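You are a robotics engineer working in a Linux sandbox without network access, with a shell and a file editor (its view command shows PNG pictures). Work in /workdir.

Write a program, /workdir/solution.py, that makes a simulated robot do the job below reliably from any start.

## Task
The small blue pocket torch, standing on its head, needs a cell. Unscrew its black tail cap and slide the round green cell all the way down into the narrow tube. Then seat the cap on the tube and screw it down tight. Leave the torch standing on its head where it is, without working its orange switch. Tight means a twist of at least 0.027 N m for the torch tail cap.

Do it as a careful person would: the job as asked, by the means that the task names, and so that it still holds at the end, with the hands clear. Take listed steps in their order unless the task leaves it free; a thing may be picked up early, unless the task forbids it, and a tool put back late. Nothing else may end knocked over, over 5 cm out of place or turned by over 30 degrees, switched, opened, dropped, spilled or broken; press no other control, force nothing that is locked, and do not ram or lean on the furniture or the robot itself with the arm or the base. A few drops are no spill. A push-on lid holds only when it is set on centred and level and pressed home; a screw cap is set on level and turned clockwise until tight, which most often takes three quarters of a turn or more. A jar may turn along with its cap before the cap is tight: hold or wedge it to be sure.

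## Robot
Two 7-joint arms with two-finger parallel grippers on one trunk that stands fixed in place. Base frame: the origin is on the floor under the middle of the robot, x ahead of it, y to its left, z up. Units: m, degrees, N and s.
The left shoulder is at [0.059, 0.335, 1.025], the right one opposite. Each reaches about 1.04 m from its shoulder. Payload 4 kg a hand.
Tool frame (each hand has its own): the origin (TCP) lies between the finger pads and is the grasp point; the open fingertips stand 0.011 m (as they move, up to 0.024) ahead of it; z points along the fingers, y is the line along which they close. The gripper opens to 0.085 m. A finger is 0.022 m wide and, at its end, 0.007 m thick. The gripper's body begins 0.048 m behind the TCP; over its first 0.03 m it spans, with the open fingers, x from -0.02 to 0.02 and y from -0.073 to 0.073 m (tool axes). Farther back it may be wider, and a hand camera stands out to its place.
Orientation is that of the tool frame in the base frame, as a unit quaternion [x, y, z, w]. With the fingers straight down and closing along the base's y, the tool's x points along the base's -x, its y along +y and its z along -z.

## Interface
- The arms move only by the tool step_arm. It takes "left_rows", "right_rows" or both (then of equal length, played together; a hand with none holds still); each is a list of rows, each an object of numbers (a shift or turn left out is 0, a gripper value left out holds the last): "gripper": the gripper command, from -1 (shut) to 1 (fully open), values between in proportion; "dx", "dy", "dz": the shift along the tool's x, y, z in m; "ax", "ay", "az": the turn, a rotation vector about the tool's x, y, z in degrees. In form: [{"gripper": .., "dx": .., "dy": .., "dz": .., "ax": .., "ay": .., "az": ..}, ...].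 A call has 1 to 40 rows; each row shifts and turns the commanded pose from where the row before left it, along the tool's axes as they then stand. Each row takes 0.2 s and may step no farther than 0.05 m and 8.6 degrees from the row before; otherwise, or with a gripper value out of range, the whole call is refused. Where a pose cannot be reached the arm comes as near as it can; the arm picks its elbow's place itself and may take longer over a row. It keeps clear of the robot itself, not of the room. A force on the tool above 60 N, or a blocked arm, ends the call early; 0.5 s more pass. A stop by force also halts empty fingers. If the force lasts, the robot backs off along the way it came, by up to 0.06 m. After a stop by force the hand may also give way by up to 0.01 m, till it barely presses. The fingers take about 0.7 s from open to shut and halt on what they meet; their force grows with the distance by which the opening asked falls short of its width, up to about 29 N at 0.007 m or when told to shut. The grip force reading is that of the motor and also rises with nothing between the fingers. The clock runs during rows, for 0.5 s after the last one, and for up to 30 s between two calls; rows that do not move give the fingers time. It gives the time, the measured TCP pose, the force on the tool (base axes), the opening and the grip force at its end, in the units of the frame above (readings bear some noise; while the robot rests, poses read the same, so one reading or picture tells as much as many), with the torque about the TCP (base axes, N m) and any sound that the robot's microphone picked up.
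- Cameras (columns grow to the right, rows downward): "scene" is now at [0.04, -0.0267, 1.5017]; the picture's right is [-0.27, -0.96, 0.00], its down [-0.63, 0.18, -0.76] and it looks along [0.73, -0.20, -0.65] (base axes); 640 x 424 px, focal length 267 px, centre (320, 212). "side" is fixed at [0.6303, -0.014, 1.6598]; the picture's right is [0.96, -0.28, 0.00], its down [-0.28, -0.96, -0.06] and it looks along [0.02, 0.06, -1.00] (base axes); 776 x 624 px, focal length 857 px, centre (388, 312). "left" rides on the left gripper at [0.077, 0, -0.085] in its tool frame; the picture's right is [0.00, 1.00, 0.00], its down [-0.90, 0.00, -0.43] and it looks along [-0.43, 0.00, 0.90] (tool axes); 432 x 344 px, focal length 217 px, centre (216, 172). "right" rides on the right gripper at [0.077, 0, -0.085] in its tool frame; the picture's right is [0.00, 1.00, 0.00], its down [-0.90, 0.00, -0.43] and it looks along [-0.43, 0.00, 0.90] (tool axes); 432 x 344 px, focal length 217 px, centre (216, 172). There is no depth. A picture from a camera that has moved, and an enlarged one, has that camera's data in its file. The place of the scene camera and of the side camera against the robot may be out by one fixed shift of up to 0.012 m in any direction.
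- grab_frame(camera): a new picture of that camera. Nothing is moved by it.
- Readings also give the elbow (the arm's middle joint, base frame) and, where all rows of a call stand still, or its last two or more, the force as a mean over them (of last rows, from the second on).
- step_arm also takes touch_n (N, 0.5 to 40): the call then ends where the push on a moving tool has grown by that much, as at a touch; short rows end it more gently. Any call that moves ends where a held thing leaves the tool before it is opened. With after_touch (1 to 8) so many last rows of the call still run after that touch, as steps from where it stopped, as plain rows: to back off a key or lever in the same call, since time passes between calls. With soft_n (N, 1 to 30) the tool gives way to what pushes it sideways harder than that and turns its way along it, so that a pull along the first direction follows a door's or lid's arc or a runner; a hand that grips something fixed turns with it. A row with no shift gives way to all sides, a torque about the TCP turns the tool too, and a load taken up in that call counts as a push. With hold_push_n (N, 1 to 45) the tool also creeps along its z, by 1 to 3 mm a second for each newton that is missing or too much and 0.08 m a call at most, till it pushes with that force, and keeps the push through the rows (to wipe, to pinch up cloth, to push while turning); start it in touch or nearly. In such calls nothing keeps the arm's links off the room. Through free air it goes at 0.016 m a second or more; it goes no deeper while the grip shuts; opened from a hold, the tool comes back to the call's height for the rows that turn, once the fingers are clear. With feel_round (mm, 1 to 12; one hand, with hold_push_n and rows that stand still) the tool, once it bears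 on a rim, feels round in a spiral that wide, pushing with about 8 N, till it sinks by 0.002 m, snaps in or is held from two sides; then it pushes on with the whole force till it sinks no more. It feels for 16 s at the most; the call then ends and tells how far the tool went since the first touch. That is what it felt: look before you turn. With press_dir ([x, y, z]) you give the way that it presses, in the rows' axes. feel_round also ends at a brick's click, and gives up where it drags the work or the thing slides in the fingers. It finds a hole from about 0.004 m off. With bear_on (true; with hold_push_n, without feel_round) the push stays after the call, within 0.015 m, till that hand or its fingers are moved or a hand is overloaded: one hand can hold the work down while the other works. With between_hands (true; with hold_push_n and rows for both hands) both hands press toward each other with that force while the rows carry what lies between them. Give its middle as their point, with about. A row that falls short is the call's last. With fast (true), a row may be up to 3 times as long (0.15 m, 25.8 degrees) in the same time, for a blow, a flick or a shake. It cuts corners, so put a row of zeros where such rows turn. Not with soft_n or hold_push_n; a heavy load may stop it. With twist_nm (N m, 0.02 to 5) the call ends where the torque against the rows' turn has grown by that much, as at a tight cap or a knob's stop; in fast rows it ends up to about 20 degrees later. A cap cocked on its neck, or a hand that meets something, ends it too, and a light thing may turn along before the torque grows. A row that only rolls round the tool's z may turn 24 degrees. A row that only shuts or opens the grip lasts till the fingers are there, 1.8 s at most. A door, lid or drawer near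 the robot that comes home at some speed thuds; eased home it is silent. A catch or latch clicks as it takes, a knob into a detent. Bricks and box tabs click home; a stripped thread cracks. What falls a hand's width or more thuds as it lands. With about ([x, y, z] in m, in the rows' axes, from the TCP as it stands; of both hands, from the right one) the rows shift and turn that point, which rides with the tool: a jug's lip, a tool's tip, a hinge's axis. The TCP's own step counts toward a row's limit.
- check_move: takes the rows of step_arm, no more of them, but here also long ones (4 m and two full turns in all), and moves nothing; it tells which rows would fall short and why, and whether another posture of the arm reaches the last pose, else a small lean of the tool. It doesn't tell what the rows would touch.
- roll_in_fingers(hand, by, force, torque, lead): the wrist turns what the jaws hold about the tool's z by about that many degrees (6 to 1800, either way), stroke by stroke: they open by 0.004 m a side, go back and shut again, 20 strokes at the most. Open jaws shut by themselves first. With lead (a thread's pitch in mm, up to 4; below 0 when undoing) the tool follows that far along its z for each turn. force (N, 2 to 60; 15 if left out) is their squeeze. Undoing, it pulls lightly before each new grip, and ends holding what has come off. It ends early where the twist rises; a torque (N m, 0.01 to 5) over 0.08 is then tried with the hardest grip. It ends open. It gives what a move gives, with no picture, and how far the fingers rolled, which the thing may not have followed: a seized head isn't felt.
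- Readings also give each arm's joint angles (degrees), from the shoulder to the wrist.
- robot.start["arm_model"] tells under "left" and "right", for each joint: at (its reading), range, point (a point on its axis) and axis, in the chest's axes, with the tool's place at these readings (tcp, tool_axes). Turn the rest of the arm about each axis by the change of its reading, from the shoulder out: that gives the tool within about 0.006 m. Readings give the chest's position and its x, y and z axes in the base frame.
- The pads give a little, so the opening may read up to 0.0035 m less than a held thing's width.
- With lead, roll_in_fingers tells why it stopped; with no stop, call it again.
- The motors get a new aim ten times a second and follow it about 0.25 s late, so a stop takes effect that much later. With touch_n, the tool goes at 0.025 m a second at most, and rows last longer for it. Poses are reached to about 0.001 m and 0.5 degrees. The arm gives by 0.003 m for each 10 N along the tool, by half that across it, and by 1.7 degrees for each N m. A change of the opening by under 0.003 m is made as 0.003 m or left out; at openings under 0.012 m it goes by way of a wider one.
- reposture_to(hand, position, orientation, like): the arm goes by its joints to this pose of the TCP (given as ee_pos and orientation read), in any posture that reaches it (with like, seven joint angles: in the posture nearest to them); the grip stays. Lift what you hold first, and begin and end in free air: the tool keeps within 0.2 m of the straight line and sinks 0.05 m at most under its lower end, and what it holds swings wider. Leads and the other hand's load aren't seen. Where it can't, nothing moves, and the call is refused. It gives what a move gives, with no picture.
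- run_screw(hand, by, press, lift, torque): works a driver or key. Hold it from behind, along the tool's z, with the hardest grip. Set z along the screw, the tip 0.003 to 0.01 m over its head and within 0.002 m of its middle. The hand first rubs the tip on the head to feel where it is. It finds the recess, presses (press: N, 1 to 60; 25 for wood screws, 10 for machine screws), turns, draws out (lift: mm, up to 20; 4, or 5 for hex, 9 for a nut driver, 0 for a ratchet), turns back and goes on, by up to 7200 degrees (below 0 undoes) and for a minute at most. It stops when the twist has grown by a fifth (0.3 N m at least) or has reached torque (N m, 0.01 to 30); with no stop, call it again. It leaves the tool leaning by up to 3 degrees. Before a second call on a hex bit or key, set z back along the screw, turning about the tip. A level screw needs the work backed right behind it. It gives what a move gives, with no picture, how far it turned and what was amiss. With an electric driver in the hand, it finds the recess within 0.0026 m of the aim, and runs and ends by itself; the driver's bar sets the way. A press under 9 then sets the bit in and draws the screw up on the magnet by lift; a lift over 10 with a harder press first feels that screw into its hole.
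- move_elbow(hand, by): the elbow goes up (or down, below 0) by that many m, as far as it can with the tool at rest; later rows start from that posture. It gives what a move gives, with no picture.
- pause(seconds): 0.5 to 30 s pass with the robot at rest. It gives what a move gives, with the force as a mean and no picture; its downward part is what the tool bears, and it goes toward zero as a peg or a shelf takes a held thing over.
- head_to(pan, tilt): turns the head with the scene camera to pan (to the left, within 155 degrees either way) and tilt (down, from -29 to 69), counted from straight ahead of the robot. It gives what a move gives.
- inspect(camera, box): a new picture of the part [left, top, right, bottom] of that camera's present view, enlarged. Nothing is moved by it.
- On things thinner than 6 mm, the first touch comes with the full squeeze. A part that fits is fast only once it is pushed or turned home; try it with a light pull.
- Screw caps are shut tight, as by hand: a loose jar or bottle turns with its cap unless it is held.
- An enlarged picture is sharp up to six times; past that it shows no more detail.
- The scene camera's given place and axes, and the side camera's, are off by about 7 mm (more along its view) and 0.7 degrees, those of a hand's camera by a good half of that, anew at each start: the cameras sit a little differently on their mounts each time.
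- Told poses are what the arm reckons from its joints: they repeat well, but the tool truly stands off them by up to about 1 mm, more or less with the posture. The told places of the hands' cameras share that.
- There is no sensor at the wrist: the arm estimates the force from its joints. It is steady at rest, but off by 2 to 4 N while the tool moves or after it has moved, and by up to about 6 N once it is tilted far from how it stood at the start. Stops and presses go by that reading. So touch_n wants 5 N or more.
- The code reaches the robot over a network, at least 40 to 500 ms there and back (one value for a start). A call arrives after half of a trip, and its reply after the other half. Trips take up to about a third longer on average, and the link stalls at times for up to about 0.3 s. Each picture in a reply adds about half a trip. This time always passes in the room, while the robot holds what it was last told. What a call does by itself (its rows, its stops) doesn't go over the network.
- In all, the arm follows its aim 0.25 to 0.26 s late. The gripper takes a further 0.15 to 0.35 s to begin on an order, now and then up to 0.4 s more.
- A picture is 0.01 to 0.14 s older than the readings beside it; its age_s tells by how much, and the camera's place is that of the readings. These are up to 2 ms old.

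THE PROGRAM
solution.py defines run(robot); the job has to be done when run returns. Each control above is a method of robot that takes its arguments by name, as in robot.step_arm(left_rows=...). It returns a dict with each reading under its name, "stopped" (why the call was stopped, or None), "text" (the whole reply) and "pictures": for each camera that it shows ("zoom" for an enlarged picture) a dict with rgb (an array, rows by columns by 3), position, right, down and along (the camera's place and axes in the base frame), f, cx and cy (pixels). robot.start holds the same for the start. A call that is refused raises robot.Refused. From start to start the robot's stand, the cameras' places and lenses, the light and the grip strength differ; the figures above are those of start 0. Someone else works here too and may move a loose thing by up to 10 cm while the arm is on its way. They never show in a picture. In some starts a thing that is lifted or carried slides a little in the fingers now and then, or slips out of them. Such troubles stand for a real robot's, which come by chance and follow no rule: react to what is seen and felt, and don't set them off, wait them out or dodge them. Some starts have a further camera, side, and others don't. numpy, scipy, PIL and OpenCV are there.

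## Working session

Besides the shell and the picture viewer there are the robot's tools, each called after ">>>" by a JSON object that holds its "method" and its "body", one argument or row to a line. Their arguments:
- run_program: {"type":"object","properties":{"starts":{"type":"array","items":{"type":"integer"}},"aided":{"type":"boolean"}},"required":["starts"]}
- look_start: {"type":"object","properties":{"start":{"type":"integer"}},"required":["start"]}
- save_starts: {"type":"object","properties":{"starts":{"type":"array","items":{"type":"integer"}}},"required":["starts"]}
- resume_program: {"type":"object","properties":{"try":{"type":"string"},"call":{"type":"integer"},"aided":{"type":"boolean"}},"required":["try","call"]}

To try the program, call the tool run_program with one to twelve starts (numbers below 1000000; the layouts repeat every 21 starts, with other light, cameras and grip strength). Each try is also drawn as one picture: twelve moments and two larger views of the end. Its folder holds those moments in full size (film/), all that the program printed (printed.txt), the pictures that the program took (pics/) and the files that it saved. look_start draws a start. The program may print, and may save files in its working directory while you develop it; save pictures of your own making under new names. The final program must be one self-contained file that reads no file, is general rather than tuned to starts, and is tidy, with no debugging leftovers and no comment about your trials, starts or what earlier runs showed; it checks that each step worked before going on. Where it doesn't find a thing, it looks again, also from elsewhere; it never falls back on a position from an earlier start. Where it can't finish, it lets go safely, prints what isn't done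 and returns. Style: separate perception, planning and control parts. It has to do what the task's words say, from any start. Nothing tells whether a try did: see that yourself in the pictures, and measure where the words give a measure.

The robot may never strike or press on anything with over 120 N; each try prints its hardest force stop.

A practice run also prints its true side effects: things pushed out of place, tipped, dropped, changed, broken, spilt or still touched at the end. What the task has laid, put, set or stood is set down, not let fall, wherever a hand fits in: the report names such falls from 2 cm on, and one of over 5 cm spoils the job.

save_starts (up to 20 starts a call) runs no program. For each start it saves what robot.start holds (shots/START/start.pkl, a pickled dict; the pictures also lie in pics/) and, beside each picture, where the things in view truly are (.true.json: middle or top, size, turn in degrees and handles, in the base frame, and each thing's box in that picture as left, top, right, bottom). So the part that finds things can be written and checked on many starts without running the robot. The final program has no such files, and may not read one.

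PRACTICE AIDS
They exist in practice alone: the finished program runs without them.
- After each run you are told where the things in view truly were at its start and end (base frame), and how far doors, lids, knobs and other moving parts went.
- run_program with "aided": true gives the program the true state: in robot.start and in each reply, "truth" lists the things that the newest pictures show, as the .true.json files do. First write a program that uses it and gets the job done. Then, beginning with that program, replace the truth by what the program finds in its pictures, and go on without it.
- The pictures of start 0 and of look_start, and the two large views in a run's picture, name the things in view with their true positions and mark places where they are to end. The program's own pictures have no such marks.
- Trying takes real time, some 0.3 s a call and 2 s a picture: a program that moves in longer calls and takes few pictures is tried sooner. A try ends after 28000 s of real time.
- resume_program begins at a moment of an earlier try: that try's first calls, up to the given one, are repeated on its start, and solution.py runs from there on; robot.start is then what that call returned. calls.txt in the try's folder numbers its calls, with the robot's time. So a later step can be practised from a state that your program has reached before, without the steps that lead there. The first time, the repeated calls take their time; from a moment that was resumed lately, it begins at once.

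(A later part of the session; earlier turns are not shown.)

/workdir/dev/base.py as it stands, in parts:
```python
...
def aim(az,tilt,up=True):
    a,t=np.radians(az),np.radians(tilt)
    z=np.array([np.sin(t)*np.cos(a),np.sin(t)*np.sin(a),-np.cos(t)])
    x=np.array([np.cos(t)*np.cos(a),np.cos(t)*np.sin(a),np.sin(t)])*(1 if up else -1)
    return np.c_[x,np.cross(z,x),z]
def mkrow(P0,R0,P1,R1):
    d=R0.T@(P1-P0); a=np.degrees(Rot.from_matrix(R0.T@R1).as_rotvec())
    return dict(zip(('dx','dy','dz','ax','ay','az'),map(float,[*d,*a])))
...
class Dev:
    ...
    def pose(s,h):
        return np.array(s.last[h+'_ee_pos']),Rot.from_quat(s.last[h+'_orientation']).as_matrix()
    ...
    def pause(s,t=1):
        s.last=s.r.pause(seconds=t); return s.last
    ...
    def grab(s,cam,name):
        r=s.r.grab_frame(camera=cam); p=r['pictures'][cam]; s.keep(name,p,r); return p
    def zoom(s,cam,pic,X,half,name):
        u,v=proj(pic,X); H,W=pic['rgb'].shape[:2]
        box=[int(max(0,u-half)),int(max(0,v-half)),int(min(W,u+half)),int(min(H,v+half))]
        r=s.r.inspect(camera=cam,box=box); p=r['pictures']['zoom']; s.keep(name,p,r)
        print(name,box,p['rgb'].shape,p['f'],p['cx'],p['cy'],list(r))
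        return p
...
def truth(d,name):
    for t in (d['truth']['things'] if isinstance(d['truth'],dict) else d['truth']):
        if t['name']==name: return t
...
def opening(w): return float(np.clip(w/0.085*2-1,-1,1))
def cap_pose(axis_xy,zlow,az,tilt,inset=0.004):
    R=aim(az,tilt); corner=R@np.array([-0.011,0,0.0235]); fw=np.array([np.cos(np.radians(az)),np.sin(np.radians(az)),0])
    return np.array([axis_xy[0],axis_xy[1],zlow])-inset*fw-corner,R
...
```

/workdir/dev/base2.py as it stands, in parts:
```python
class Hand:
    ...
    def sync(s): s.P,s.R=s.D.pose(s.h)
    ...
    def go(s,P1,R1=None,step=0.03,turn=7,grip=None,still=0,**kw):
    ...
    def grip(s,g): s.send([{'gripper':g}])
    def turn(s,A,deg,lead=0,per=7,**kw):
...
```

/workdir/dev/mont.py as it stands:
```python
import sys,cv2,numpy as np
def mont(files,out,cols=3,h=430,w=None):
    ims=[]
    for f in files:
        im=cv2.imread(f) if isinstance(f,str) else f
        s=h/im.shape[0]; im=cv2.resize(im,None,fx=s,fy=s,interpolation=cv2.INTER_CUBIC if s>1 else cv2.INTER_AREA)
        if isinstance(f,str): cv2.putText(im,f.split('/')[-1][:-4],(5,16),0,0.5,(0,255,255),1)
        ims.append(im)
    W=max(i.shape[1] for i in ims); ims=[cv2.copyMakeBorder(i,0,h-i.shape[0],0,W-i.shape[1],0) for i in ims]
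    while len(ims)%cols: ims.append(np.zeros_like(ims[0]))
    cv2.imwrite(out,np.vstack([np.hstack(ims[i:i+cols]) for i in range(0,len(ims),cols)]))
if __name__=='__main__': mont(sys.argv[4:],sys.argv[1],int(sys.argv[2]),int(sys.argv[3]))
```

```bash
cd /workdir; cut -c1-200 runs/012*/printed.txt | head -14
```

```text
[start] z 0.8716 F [-0.2, 0.0, 1.8] Tz -0.09 | L F [-0.3, 0.9, 1.2] Tz -0.07 | cap ([0.73, 0.099, 0.851], -61.0, 0) torch -90.0 []
   STOP stopped in row 10 (right hand): the force on the tool changed by as much as was asked; the commanded pose now lies on the row's line, as far along as the tool got
[touch] z 0.8666 F [1.9, -0.1, 4.0] Tz -0.02 | L F [0.9, -1.7, 0.5] Tz -0.18 | cap ([0.73, 0.1, 0.846], -62.0, 0) torch -90.0 ['stopped in row 10 (right hand): the force on the tool change']
[rest] z 0.8666 F [1.6, -0.4, 3.6] Tz -0.01 | L F [1.3, -1.6, 0.3] Tz -0.19 | cap ([0.73, 0.099, 0.846], -62.0, 0) torch -90.0 []
   STOP stopped in row 6 (right hand): the torque grew by the amount asked; the commanded pose is now the measured one
[stroke0 -17.4] z 0.8664 F [1.3, 0.2, 2.1] Tz -0.12 | L F [1.3, 0.2, 1.3] Tz -0.29 | cap ([0.73, 0.099, 0.846], -79.0, 0) torch -90.0 ['stopped in row 6 (right hand): the torque grew by the amount']
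[regrip] z 0.8663 F [1.4, -1.3, 2.6] Tz 0.0 | L F [1.5, 0.6, 0.7] Tz -0.38 | cap ([0.73, 0.1, 0.846], -79.0, 0) torch -90.0 []
   STOP stopped in row 10 (right hand): the torque grew by the amount asked; the commanded pose is now the measured one
[stroke1 -32.7] z 0.8662 F [2.4, -1.7, 1.1] Tz 0.07 | L F [0.7, 1.2, 1.6] Tz -0.21 | cap ([0.73, 0.1, 0.846], -111.0, 0) torch -90.0 ['stopped in row 10 (right hand): the torque grew by the amoun']
[regrip] z 0.8656 F [1.6, 1.2, 1.9] Tz -0.07 | L F [1.6, 1.6, 1.3] Tz -0.34 | cap ([0.73, 0.1, 0.846], -111.0, 0) torch -90.0 []
   STOP stopped in row 7 (right hand): the torque grew by the amount asked; the commanded pose is now the measured one
[stroke2 -20.8] z 0.8654 F [1.2, -1.0, 2.0] Tz -0.04 | L F [0.5, 1.9, 0.0] Tz -0.2 | cap ([0.73, 0.1, 0.846], -132.0, 0) torch -90.0 ['stopped in row 7 (right hand): the torque grew by the amount']
[regrip] z 0.8659 F [2.8, -0.8, 2.4] Tz 0.04 | L F [-0.3, 0.3, 0.0] Tz -0.17 | cap ([0.73, 0.1, 0.846], -132.0, 0) torch -90.0 []
   STOP stopped in row 10 (right hand): the torque grew by the amount asked; the commanded pose is now the measured one
```

```bash
cd /workdir; cat > dev/e7.py <<'E'
def b2(D,tag):
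    L=D.last; c=truth(L,'torch tail cap'); t=truth(L,'pocket torch')
    print(f"[{tag}] z {L['right_ee_pos'][2]} F {L['right_ft_force']} Tz {L['right_wrist_torque'][2]} | L {L['left_ft_force']} Tz {L['left_wrist_torque'][2]} | cap {c and (c['centre'][2],c['yaw'])} torch {t and t['yaw']}", [l[:60] for l in L['text'].split('\n') if not l.startswith(('left','right','time','chest','head','stopped'))])
def run(robot):
    D=Dev(robot); Rh=Hand(D,'right'); A=np.array([0.7298,0.0998,0.845])
    Rh.go(Rh.P+[-0.0008,0.0005,0],still=2)
    Rh.go(Rh.P-[0,0,0.012],step=0.001,touch_n=5); D.pause(0.6); b2(D,'rest'); Rh.sync()
    P0,R0=Rh.P.copy(),Rh.R.copy()
    for k in range(5):
        if k:
            Rh.grip(opening(0.034)); Rh.go(P0-[0,0,0.00035*k],R0,turn=8); Rh.grip(-1)
        st,got=Rh.turn(A,-62,per=5,twist_nm=0.2); b2(D,f'stroke{k} {got:.1f}')
    for k in range(2):
        Rh.grip(opening(0.034)); Rh.go(P0-[0,0,0.0017],R0,turn=8); Rh.grip(-1); b2(D,'regrip')
        for j in range(11):
            st,got=Rh.turn(A,-6,per=3); b2(D,f'{got:.1f}')
    D.pause(0.5)
E
cat dev/base.py dev/base2.py dev/e7.py > solution.py
```

```text
(no output)
```

>>> {"method": "resume_program", "body": {
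  "try": "011_start3",
  "call": 72,
  "aided": true
}}

```text
start 3: the program ran to its end; ended at 207 s after 49 calls; force stops 0; side effects: pocket torch is still touched; pocket torch/cap is still touched; picture: runs/013_start3/film.png
truly, at the start (base frame, m): pocket torch middle [0.73, 0.1, 0.798], turned -90.0 degrees; rechargeable cell middle [0.71, -0.05, 0.767], turned 90.0 degrees; pocket torch tube top [0.73, 0.1, 0.79], turned -90.0 degrees; torch tail cap middle [0.73, 0.1, 0.844], turned -90.0 degrees; pocket torch switch middle [0.715, 0.1, 0.802], slid to -0.0 (shut 0.0, open 0.006)
truly, at the end (base frame, m): pocket torch middle [0.73, 0.1, 0.798], turned -107.0 degrees; rechargeable cell middle [0.729, 0.099, 0.815], turned 127.0 degrees; pocket torch tube top [0.73, 0.1, 0.79], turned -107.0 degrees; torch tail cap middle [0.73, 0.1, 0.845], turned -79.0 degrees; pocket torch switch middle [0.715, 0.105, 0.803], slid to -0.0 (shut 0.0, open 0.006); treble knob middle [0.899, 0.152, 0.771], turned to 50.0 degrees (shut -135.0, open 135.0); bass knob middle [0.904, 0.133, 0.771], turned to -0.0 degrees (shut -135.0, open 135.0); volume knob middle [0.908, 0.114, 0.771], turned to 70.0 degrees (shut 0.0, open 270.0); amplifier middle [0.957, 0.145, 0.77], turned 102.0 degrees; phone middle [0.951, 0.036, 0.764], turned -78.0 degrees; red clip jaw middle [0.98, -0.079, 0.767], turned to -0.0 degrees (shut 0.0, open 14.0); red clip middle [0.979, -0.079, 0.764], turned 164.0 degrees; black test lead middle [1.05, 0.054, 0.765]; small black clip jaw middle [1.035, -0.057, 0.767], turned to -0.0 degrees (shut 0.0, open 14.0); small black clip middle [1.034, -0.057, 0.764], turned 140.0 degrees; torch reflector middle [0.961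, -0.157, 0.777], turned -58.0 degrees
truly, parts that move: pocket torch switch slides from 0 (shut) to 6 (open) mm: -0 at the start, -0 to -0 on the way, -0 at the end; treble knob turns from -135 (shut) to 135 (open) degrees: 50 at the start, 50 to 50 on the way, 50 at the end; bass knob turns from -135 (shut) to 135 (open) degrees: -0 at the start, -0 to -0 on the way, -0 at the end; volume knob turns from 0 (shut) to 270 (open) degrees: 70 at the start, 70 to 70 on the way, 70 at the end; red clip jaw turns from 0 (shut) to 14 (open) degrees: -0 at the start, -0 to -0 on the way, -0 at the end; small black clip jaw turns from 0 (shut) to 14 (open) degrees: -0 at the start, -0 to -0 on the way, -0 at the end
0) torch -90.0 []
[-6.2] z 0.8656 F [-0.5, -0.4, 2.1] Tz -0.16 | L [3.2, -0.2, 1.7] Tz -0.29 | cap (0.845, 31.0) torch -90.0 []
[-6.3] z 0.8658 F [2.7, -0.9, 1.1] Tz 0.11 | L [2.9, -0.1, 1.6] Tz -0.3 | cap (0.845, 25.0) torch -90.0 []
[-6.3] z 0.8657 F [2.4, -2.4, 1.5] Tz 0.14 | L [3.6, 0.1, 0.7] Tz -0.44 | cap (0.845, 19.0) torch -90.0 []
[-6.3] z 0.8654 F [1.6, -1.1, 1.3] Tz 0.06 | L [3.4, -0.1, -0.1] Tz -0.34 | cap (0.845, 13.0) torch -90.0 []
[-6.1] z 0.8653 F [0.1, -0.5, 0.6] Tz 0.08 | L [4.6, 0.8, 0.5] Tz -0.44 | cap (0.845, 7.0) torch -90.0 []
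[-6.3] z 0.8655 F [-0.6, -1.9, 0.5] Tz 0.04 | L [4.9, 0.8, 1.1] Tz -0.38 | cap (0.845, 1.0) torch -90.0 []
[-6.0] z 0.8654 F [0.4, -0.8, 1.2] Tz 0.01 | L [5.4, 1.1, 0.9] Tz -0.32 | cap (0.845, -5.0) torch -90.0 []
[-6.4] z 0.8655 F [0.4, 0.3, 0.7] Tz 0.05 | L [3.7, 0.1, 0.7] Tz -0.08 | cap (0.845, -11.0) torch -90.0 []
[-5.9] z 0.8654 F [0.0, 0.0, -0.1] Tz -0.04 | L [4.0, 0.1, 0.2] Tz -0.03 | cap (0.845, -17.0) torch -90.0 []
[-5.9] z 0.8653 F [1.0, -0.9, 0.9] Tz 0.04 | L [3.0, 0.0, 0.9] Tz -0.25 | cap (0.845, -23.0) torch -90.0 []
[-6.2] z 0.8652 F [0.6, 0.8, 0.0] Tz -0.13 | L [1.4, 0.7, 2.0] Tz 0.0 | cap (0.845, -29.0) torch -90.0 []
[regrip] z 0.8653 F [0.6, -1.7, 2.8] Tz -0.06 | L [0.6, 1.5, 2.2] Tz -0.24 | cap (0.845, -29.0) torch -90.0 []
[-5.9] z 0.8653 F [1.1, -0.7, 2.0] Tz 0.0 | L [0.4, 1.1, 1.1] Tz -0.22 | cap (0.845, -35.0) torch -90.0 []
[-6.0] z 0.8652 F [2.5, 0.5, 1.8] Tz 0.07 | L [-0.1, 1.2, 0.8] Tz -0.19 | cap (0.844, -41.0) torch -90.0 []
[-5.9] z 0.8651 F [3.2, -1.0, 2.4] Tz 0.13 | L [0.1, 1.4, 0.8] Tz -0.2 | cap (0.844, -47.0) torch -91.0 []
[-6.0] z 0.8651 F [4.1, -0.8, 0.1] Tz 0.29 | L [0.1, 1.3, 0.8] Tz -0.21 | cap (0.844, -53.0) torch -91.0 []
[-6.2] z 0.8651 F [1.8, -0.3, 0.8] Tz 0.0 | L [-0.3, 2.0, 1.2] Tz -0.18 | cap (0.844, -59.0) torch -91.0 []
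[-5.7] z 0.8655 F [1.1, 1.4, 0.2] Tz 0.04 | L [2.8, 0.8, 1.6] Tz -0.59 | cap (0.845, -65.0) torch -93.0 []
[-5.7] z 0.8651 F [1.9, 1.2, 1.0] Tz 0.18 | L [2.0, 0.3, 2.6] Tz -0.42 | cap (0.845, -71.0) torch -99.0 []
[-5.6] z 0.8651 F [-0.2, 0.2, 0.6] Tz 0.15 | L [3.6, 1.7, 1.2] Tz -0.5 | cap (0.844, -76.0) torch -104.0 []
[-5.4] z 0.8653 F [-1.0, 1.0, 0.1] Tz 0.29 | L [4.8, -0.1, 2.4] Tz -0.83 | cap (0.845, -78.0) torch -106.0 []
[-5.3] z 0.8653 F [-0.7, 2.2, 0.2] Tz 0.28 | L [5.0, -0.2, 1.7] Tz -0.71 | cap (0.845, -79.0) torch -107.0 []
[-5.4] z 0.8654 F [0.3, 0.2, 1.4] Tz 0.27 | L [2.9, -1.1, 1.8] Tz -0.6 | cap (0.845, -79.0) torch -107.0 []
```

```bash
cd /workdir; cut -c1-160 runs/013*/printed.txt | head -12
```

```text
   STOP stopped in row 10 (right hand): the force on the tool changed by as much as was asked; the commanded pose now lies on the row's line, as far along as th
[rest] z 0.8666 F [1.6, -0.4, 3.6] Tz -0.01 | L [1.3, -1.6, 0.3] Tz -0.19 | cap (0.846, -62.0) torch -90.0 []
[stroke0 -62.0] z 0.8661 F [2.5, -0.5, -1.8] Tz -0.02 | L [0.8, -1.9, -0.1] Tz -0.3 | cap (0.846, -123.0) torch -90.0 []
[stroke1 -62.3] z 0.8657 F [2.6, 1.2, -0.1] Tz 0.04 | L [1.5, -1.5, 0.4] Tz -0.24 | cap (0.846, 174.0) torch -90.0 []
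   STOP stopped in row 4 (right hand): the torque grew by the amount asked; the commanded pose is now the measured one
[stroke2 -13.0] z 0.8661 F [3.5, -1.7, 2.3] Tz 0.06 | L [1.6, 0.4, 0.1] Tz -0.31 | cap (0.846, 161.0) torch -90.0 []
[stroke3 -62.0] z 0.8652 F [-0.1, -0.5, 1.7] Tz 0.15 | L [0.8, -2.0, 1.7] Tz 0.03 | cap (0.846, 99.0) torch -90.0 []
[stroke4 -62.1] z 0.8651 F [1.7, 1.5, -0.2] Tz -0.1 | L [2.0, -1.9, 1.8] Tz -0.19 | cap (0.845, 37.0) torch -90.0 []
[regrip] z 0.8657 F [1.7, -1.6, 2.5] Tz 0.04 | L [2.0, 0.7, 1.7] Tz -0.27 | cap (0.845, 37.0) torch -90.0 []
[-6.2] z 0.8656 F [-0.5, -0.4, 2.1] Tz -0.16 | L [3.2, -0.2, 1.7] Tz -0.29 | cap (0.845, 31.0) torch -90.0 []
[-6.3] z 0.8658 F [2.7, -0.9, 1.1] Tz 0.11 | L [2.9, -0.1, 1.6] Tz -0.3 | cap (0.845, 25.0) torch -90.0 []
[-6.3] z 0.8657 F [2.4, -2.4, 1.5] Tz 0.14 | L [3.6, 0.1, 0.7] Tz -0.44 | cap (0.845, 19.0) torch -90.0 []
```

```bash
cd /workdir; cat > dev/e8.py <<'E'
def run(robot):
    D=Dev(robot); Lh=Hand(D,'left'); Rh=Hand(D,'right')
    T=np.array(truth(robot.start,'pocket torch')['centre'])
    R=aim(-70,80); G=np.array([T[0],T[1],0.8195])-0.010*R[:,2]
    Lh.go(G-0.10*R[:,2]+[0,0,0.12],R); Lh.go(G-0.06*R[:,2],R,still=1)
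    t=truth(D.last,'pocket torch')
    if np.linalg.norm(np.array(t['centre'])-T)>0.003: print('TORCH MOVED',t); return
    Lh.go(G,R,step=0.015,grip=opening(0.05),still=1); Lh.grip(-1)
    P,R=cap_pose(T,0.838,0,30); A=np.array([T[0],T[1],0.844])
    Rh.go(P+[0,0,0.08],R,grip=opening(0.04)); Rh.go(P+[0,0,0.02],R,still=1); Rh.go(P,R,step=0.01,still=1)
    for k in range(5):
        if k: Rh.grip(opening(0.034)); Rh.go(P+[0,0,0.0004*k],R,turn=8.4)
        Rh.grip(-1); Rh.turn(A,76,per=8.4)
    Q=np.array([T[0]-0.03,T[1]-0.07,0.76]); P1,R1=Rh.P+[0,0,0.012],Rh.R
    P,R=cap_pose(Q,0.762,76,30)
    way=[(P1,R1),(P+[0,0,0.088],R),(P+[0,0,0.005],R),(P+[0,0,0.088],R)]
    for k in range(24):
        st=Rh.go(*way[k%4],step=0.015); e=truth(D.last,'torch tail cap'); p,r=D.pose('right')
        print('MOVE',k,D.last['time'],D.last['right_width'],np.round(r.T@(np.array(e['centre'])-p)*1000,1),e['tilt'],e['centre'])
        if st or D.last['right_width']<0.01: break
    D.pause(2); print(truth(D.last,'torch tail cap'))
    Rh.go(Rh.P+[0,0,0.05]); c=np.array(truth(D.last,'torch tail cap')['centre'])
    if c[2]>0.7 and D.last['right_width']<0.01:
        R=aim(60,35); Rh.go(c+[0,0,0.16]-0.03*R[:,2],R,grip=1)
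        p=D.grab('right','a_right'); D.zoom('right',p,c,30,'a_zoom')
E
cat dev/base.py dev/base2.py dev/e8.py > solution.py
```

```text
(no output)
```

>>> {"method": "run_program", "body": {
  "starts": [0,1,2,5],
  "aided": true
}}

```text
start 0: the program ran to its end; ended at 57 s after 31 calls; force stops 0; side effects: pocket torch is still touched; picture: runs/014_start0/film.png
truly, at the start (base frame, m): pocket torch middle [0.73, 0.1, 0.798], turned -90.0 degrees; rechargeable cell middle [0.71, -0.05, 0.767], turned 90.0 degrees; pocket torch tube top [0.73, 0.1, 0.79], turned -90.0 degrees; torch tail cap middle [0.73, 0.1, 0.844], turned -90.0 degrees; pocket torch switch middle [0.715, 0.1, 0.802], slid to -0.0 (shut 0.0, open 0.006)
truly, at the end (base frame, m): pocket torch middle [0.73, 0.1, 0.798], turned -90.0 degrees; rechargeable cell middle [0.71, -0.05, 0.767], turned 90.0 degrees; pocket torch tube top [0.73, 0.1, 0.79], turned -90.0 degrees; pocket torch switch middle [0.715, 0.1, 0.802], slid to -0.0 (shut 0.0, open 0.006); torch tail cap middle [0.73, 0.1, 0.844], turned -90.0 degrees; treble knob middle [0.899, 0.152, 0.771], turned to 50.0 degrees (shut -135.0, open 135.0); bass knob middle [0.904, 0.133, 0.771], turned to -0.0 degrees (shut -135.0, open 135.0); volume knob middle [0.908, 0.114, 0.771], turned to 70.0 degrees (shut 0.0, open 270.0); amplifier middle [0.957, 0.145, 0.77], turned 102.0 degrees; phone middle [0.951, 0.036, 0.764], turned -78.0 degrees; amplifier power plug middle [1.013, 0.181, 0.77], turned 102.0 degrees; red clip jaw middle [0.98, -0.079, 0.767], turned to -0.0 degrees (shut 0.0, open 14.0); red clip middle [0.979, -0.079, 0.764], turned 164.0 degrees; black test lead middle [1.05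, 0.054, 0.765]; red torch lead middle [1.0, -0.106, 0.775]; small black clip jaw middle [1.035, -0.057, 0.767], turned to -0.0 degrees (shut 0.0, open 14.0)
truly, parts that move: pocket torch switch slides from 0 (shut) to 6 (open) mm: -0 at the start, -0 to -0 on the way, -0 at the end; treble knob turns from -135 (shut) to 135 (open) degrees: 50 at the start, 50 to 50 on the way, 50 at the end; bass knob turns from -135 (shut) to 135 (open) degrees: -0 at the start, -0 to -0 on the way, -0 at the end; volume knob turns from 0 (shut) to 270 (open) degrees: 70 at the start, 70 to 70 on the way, 70 at the end; cell tester sliding contact slides from 0 (shut) to 12 (open) mm: 0 at the start, 0 to 0 on the way, 0 at the end; red clip jaw turns from 0 (shut) to 14 (open) degrees: -0 at the start, -0 to -0 on the way, -0 at the end; small black clip jaw turns from 0 (shut) to 14 (open) degrees: -0 at the start, -0 to -0 on the way, -0 at the end
MOVE 0 51.3 0.0 [-217.6    0.2   91.1] 0 [0.73, 0.1, 0.844]
{'name': 'torch tail cap', 'centre': [0.73, 0.1, 0.844], 'size': [0.025, 0.025, 0.016], 'yaw': -90.0, 'tilt': 0, 'foot_top_z': [0.836, 0.852]}
a_zoom [205, 252, 265, 312] (344, 432, 3) 1244.1 107.1 -458.7 ['stopped', 'text', '5.73 times; it has an f, cx and cy of its own', 'truth', 'pictures']

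start 1: the program ran to its end; ended at 61 s after 31 calls; force stops 0; side effects: pocket torch is still touched; picture: runs/014_start1/film.png
truly, at the start (base frame, m): pocket torch middle [0.68, 0.1, 0.798], turned -90.0 degrees; rechargeable cell middle [0.66, -0.05, 0.767], turned 90.0 degrees; pocket torch tube top [0.68, 0.1, 0.79], turned -90.0 degrees; torch tail cap middle [0.68, 0.1, 0.844], turned -90.0 degrees; pocket torch switch middle [0.665, 0.1, 0.802], slid to -0.0 (shut 0.0, open 0.006)
truly, at the end (base frame, m): pocket torch middle [0.678, 0.099, 0.798], turned -93.0 degrees; rechargeable cell middle [0.66, -0.05, 0.767], turned 90.0 degrees; pocket torch tube top [0.678, 0.099, 0.79], turned -93.0 degrees; pocket torch switch middle [0.663, 0.1, 0.803], slid to -0.0 (shut 0.0, open 0.006); torch tail cap middle [0.678, 0.099, 0.844], turned -93.0 degrees; treble knob middle [0.849, 0.152, 0.771], turned to 50.0 degrees (shut -135.0, open 135.0); bass knob middle [0.854, 0.133, 0.771], turned to -0.0 degrees (shut -135.0, open 135.0); volume knob middle [0.858, 0.114, 0.771], turned to 70.0 degrees (shut 0.0, open 270.0); amplifier middle [0.907, 0.145, 0.77], turned 102.0 degrees; phone middle [0.901, 0.036, 0.764], turned -78.0 degrees; red clip middle [0.929, -0.079, 0.764], turned 164.0 degrees; red clip jaw middle [0.93, -0.079, 0.767], turned to -0.0 degrees (shut 0.0, open 14.0); black test lead middle [1.0, 0.054, 0.765]; red torch lead middle [0.95, -0.106, 0.775]; small black clip jaw middle [0.985, -0.057, 0.767], turned to -0.0 degrees (shut 0.0, open 14.0); small black clip middle [0.984, -0.057, 0.764], turned 140.0 degrees
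truly, parts that move: pocket torch switch slides from 0 (shut) to 6 (open) mm: -0 at the start, -0 to -0 on the way, -0 at the end; treble knob turns from -135 (shut) to 135 (open) degrees: 50 at the start, 50 to 50 on the way, 50 at the end; bass knob turns from -135 (shut) to 135 (open) degrees: -0 at the start, -0 to -0 on the way, -0 at the end; volume knob turns from 0 (shut) to 270 (open) degrees: 70 at the start, 70 to 70 on the way, 70 at the end; cell tester sliding contact slides from 0 (shut) to 12 (open) mm: 0 at the start, 0 to 0 on the way, 0 at the end; red clip jaw turns from 0 (shut) to 14 (open) degrees: -0 at the start, -0 to -0 on the way, -0 at the end; small black clip jaw turns from 0 (shut) to 14 (open) degrees: -0 at the start, -0 to -0 on the way, -0 at the end
MOVE 0 54.9 0.0 [-170.8  -44.9  109.4] 0 [0.678, 0.099, 0.844]
{'name': 'torch tail cap', 'centre': [0.678, 0.099, 0.844], 'size': [0.025, 0.025, 0.016], 'yaw': -93.0, 'tilt': 0, 'foot_top_z': [0.836, 0.852]}
a_zoom [170, 232, 230, 292] (344, 432, 3) 1244.1 307.7 -344.0 ['stopped', 'text', '5.73 times; it has an f, cx and cy of its own', 'truth', 'pictures']

start 2: the program ran to its end; ended at 56 s after 31 calls; force stops 0; side effects: pocket torch is still touched; picture: runs/014_start2/film.png
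truly, at the start (base frame, m): pocket torch middle [0.73, 0.05, 0.798], turned -90.0 degrees; rechargeable cell middle [0.71, -0.1, 0.767], turned 90.0 degrees; pocket torch tube top [0.73, 0.05, 0.79], turned -90.0 degrees; torch tail cap middle [0.73, 0.05, 0.844], turned -90.0 degrees
truly, at the end (base frame, m): pocket torch middle [0.731, 0.05, 0.798], turned -90.0 degrees; rechargeable cell middle [0.71, -0.1, 0.767], turned 90.0 degrees; pocket torch tube top [0.731, 0.05, 0.79], turned -90.0 degrees; pocket torch switch middle [0.715, 0.05, 0.803], slid to -0.0 (shut 0.0, open 0.006); torch tail cap middle [0.731, 0.05, 0.844], turned -90.0 degrees; treble knob middle [0.899, 0.102, 0.771], turned to 50.0 degrees (shut -135.0, open 135.0); bass knob middle [0.904, 0.083, 0.771], turned to -0.0 degrees (shut -135.0, open 135.0); volume knob middle [0.908, 0.064, 0.771], turned to 70.0 degrees (shut 0.0, open 270.0); amplifier middle [0.957, 0.095, 0.77], turned 102.0 degrees; phone middle [0.951, -0.014, 0.764], turned -78.0 degrees; red clip jaw middle [0.98, -0.129, 0.767], turned to -0.0 degrees (shut 0.0, open 14.0); black test lead middle [1.05, 0.004, 0.765]; small black clip jaw middle [1.035, -0.107, 0.767], turned to -0.0 degrees (shut 0.0, open 14.0); torch reflector middle [0.961, -0.207, 0.777], turned -58.0 degrees; lower torch shell middle [1.025, -0.162, 0.769], turned -141.0 degrees; torch switch board middle [1.02, -0.162, 0.773], turned -146.0 degrees
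truly, parts that move: treble knob turns from -135 (shut) to 135 (open) degrees: 50 at the start, 50 to 50 on the way, 50 at the end; bass knob turns from -135 (shut) to 135 (open) degrees: -0 at the start, -0 to -0 on the way, -0 at the end; volume knob turns from 0 (shut) to 270 (open) degrees: 70 at the start, 70 to 70 on the way, 70 at the end; cell tester sliding contact slides from 0 (shut) to 12 (open) mm: 0 at the start, 0 to 0 on the way, 0 at the end; red clip jaw turns from 0 (shut) to 14 (open) degrees: -0 at the start, -0 to -0 on the way, -0 at the end; small black clip jaw turns from 0 (shut) to 14 (open) degrees: -0 at the start, -0 to -0 on the way, -0 at the end; pocket torch switch slides from 0 (shut) to 6 (open) mm: -0 at the start, -0 to -0 on the way, -0 at the end
MOVE 0 50.7 0.0 [-194.6  -81.6  130.4] 0 [0.731, 0.05, 0.844]
{'name': 'torch tail cap', 'centre': [0.731, 0.05, 0.844], 'size': [0.025, 0.025, 0.016], 'yaw': -90.0, 'tilt': 0, 'foot_top_z': [0.836, 0.852]}
a_zoom [150, 237, 210, 297] (344, 432, 3) 1244.1 422.4 -372.7 ['stopped', 'text', '5.73 times; it has an f, cx and cy of its own', 'truth', 'pictures']

start 5: the program ran to its end; ended at 58 s after 31 calls; force stops 0; side effects: pocket torch is still touched; picture: runs/014_start5/film.png
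truly, at the start (base frame, m): pocket torch middle [0.73, 0.05, 0.798], turned -90.0 degrees; rechargeable cell middle [0.71, -0.1, 0.767], turned 90.0 degrees; pocket torch tube top [0.73, 0.05, 0.79], turned -90.0 degrees; torch tail cap middle [0.73, 0.05, 0.844], turned -90.0 degrees; pocket torch switch middle [0.715, 0.05, 0.802], slid to -0.0 (shut 0.0, open 0.006)
truly, at the end (base frame, m): pocket torch middle [0.73, 0.05, 0.798], turned -90.0 degrees; rechargeable cell middle [0.71, -0.1, 0.767], turned 90.0 degrees; pocket torch tube top [0.73, 0.05, 0.79], turned -90.0 degrees; pocket torch switch middle [0.715, 0.05, 0.802], slid to -0.0 (shut 0.0, open 0.006); torch tail cap middle [0.73, 0.05, 0.844], turned -90.0 degrees; treble knob middle [0.899, 0.102, 0.771], turned to 50.0 degrees (shut -135.0, open 135.0); bass knob middle [0.904, 0.083, 0.771], turned to -0.0 degrees (shut -135.0, open 135.0); volume knob middle [0.908, 0.064, 0.771], turned to 70.0 degrees (shut 0.0, open 270.0); amplifier middle [0.957, 0.095, 0.77], turned 103.0 degrees; phone middle [0.951, -0.013, 0.764], turned -78.0 degrees; amplifier power plug middle [1.013, 0.131, 0.77], turned 103.0 degrees; red clip jaw middle [0.98, -0.128, 0.767], turned to -0.0 degrees (shut 0.0, open 14.0); red clip middle [0.979, -0.129, 0.764], turned 164.0 degrees; black test lead middle [1.05, 0.004, 0.765]; small black clip jaw middle [1.035, -0.106, 0.767], turned to -0.0 degrees (shut 0.0, open 14.0); torch reflector middle [0.961, -0.207, 0.777], turned -58.0 degrees
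truly, parts that move: pocket torch switch slides from 0 (shut) to 6 (open) mm: -0 at the start, -0 to -0 on the way, -0 at the end; treble knob turns from -135 (shut) to 135 (open) degrees: 50 at the start, 50 to 50 on the way, 50 at the end; bass knob turns from -135 (shut) to 135 (open) degrees: -0 at the start, -0 to -0 on the way, -0 at the end; volume knob turns from 0 (shut) to 270 (open) degrees: 70 at the start, 70 to 70 on the way, 70 at the end; cell tester sliding contact slides from 0 (shut) to 12 (open) mm: 0 at the start, 0 to 0 on the way, 0 at the end; red clip jaw turns from 0 (shut) to 14 (open) degrees: -0 at the start, -0 to -0 on the way, -0 at the end; small black clip jaw turns from 0 (shut) to 14 (open) degrees: -0 at the start, -0 to -0 on the way, -0 at the end
MOVE 0 51.9 0.0 [-196.8  -76.5  135. ] 0 [0.73, 0.05, 0.844]
{'name': 'torch tail cap', 'centre': [0.73, 0.05, 0.844], 'size': [0.025, 0.025, 0.016], 'yaw': -90.0, 'tilt': 0, 'foot_top_z': [0.836, 0.852]}
a_zoom [150, 236, 210, 296] (344, 432, 3) 1244.1 422.4 -366.9 ['stopped', 'text', '5.73 times; it has an f, cx and cy of its own', 'truth', 'pictures']
```

```bash
cd /workdir; cat runs/014_start0/calls.txt | tr '\n' ';'; python3 dev/mont.py viz/m.png 3 330 runs/014_start0/film/0[2-7]*.png
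```

```text
1 4.4 s step_arm;2 6.3 s step_arm;3 7.9 s step_arm;4 9.8 s step_arm;5 12.7 s step_arm;6 14.1 s step_arm;7 15.0 s step_arm;8 16.4 s step_arm;9 17.2 s step_arm;10 18.6 s step_arm;11 21.3 s step_arm;12 22.7 s step_arm;13 25.4 s step_arm;14 26.9 s step_arm;15 29.6 s step_arm;16 31.1 s step_arm;17 33.8 s step_arm;18 35.2 s step_arm;19 38.1 s step_arm;20 39.5 s step_arm;21 42.2 s step_arm;22 43.7 s step_arm;23 46.3 s step_arm;24 47.8 s step_arm;25 50.5 s step_arm;26 51.3 s step_arm;27 54.0 s pause;28 55.0 s step_arm;29 56.4 s step_arm;30 56.6 s grab_frame;31 56.9 s inspect;
```

View /workdir/viz/m.png

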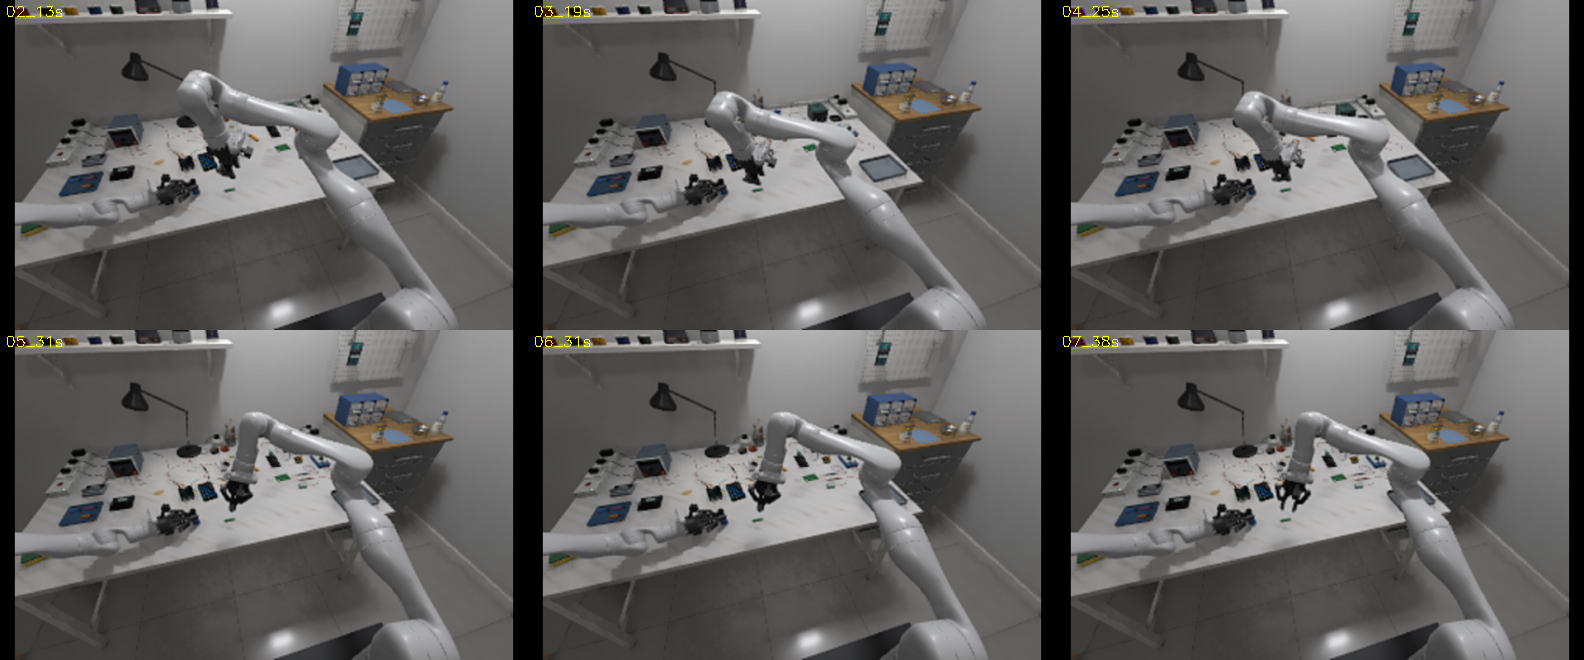

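```bash
cd /workdir; cat > dev/show.sh <<'E'
#!/bin/bash
for d in /workdir/runs/$1*; do echo "== $(basename $d)"; cut -c1-${2:-200} $d/printed.txt | tail -${3:-40}; done
E
chmod +x dev/show.sh
python3 - <<'E'
s=open('/workdir/dev/e8.py').read()
s=s.replace("    Rh.go(P+[0,0,0.08],R,grip=opening(0.04))","""    rows=[mkrow(Rh.P,Rh.R,P+[0,0,0.08],R)]; r=robot.check_move(right_rows=rows); print(r['text'],list(r))
    rows=[mkrow(Rh.P,Rh.R,P+[0,0,0.08],aim(60,30))]; r=robot.check_move(right_rows=rows); print(r['text'],list(r))
    rows=[mkrow(Rh.P,Rh.R,P+[0,0,0.08],aim(60,0))]; r=robot.check_move(right_rows=rows); print(r['text'],list(r))
    Rh.go(P+[-0.05,-0.05,0.10],aim(70,30))
    Rh.go(P+[0,0,0.08],R,grip=opening(0.04))""")
s=s.replace("print('MOVE',k,","if k<2 or st or D.last['right_width']<0.01 or k==23 or e['tilt']>1: print('MOVE',k,")
open('/workdir/dev/e8.py','w').write(s)
E
cat dev/base.py dev/base2.py dev/e8.py > solution.py
```

```text
(no output)
```

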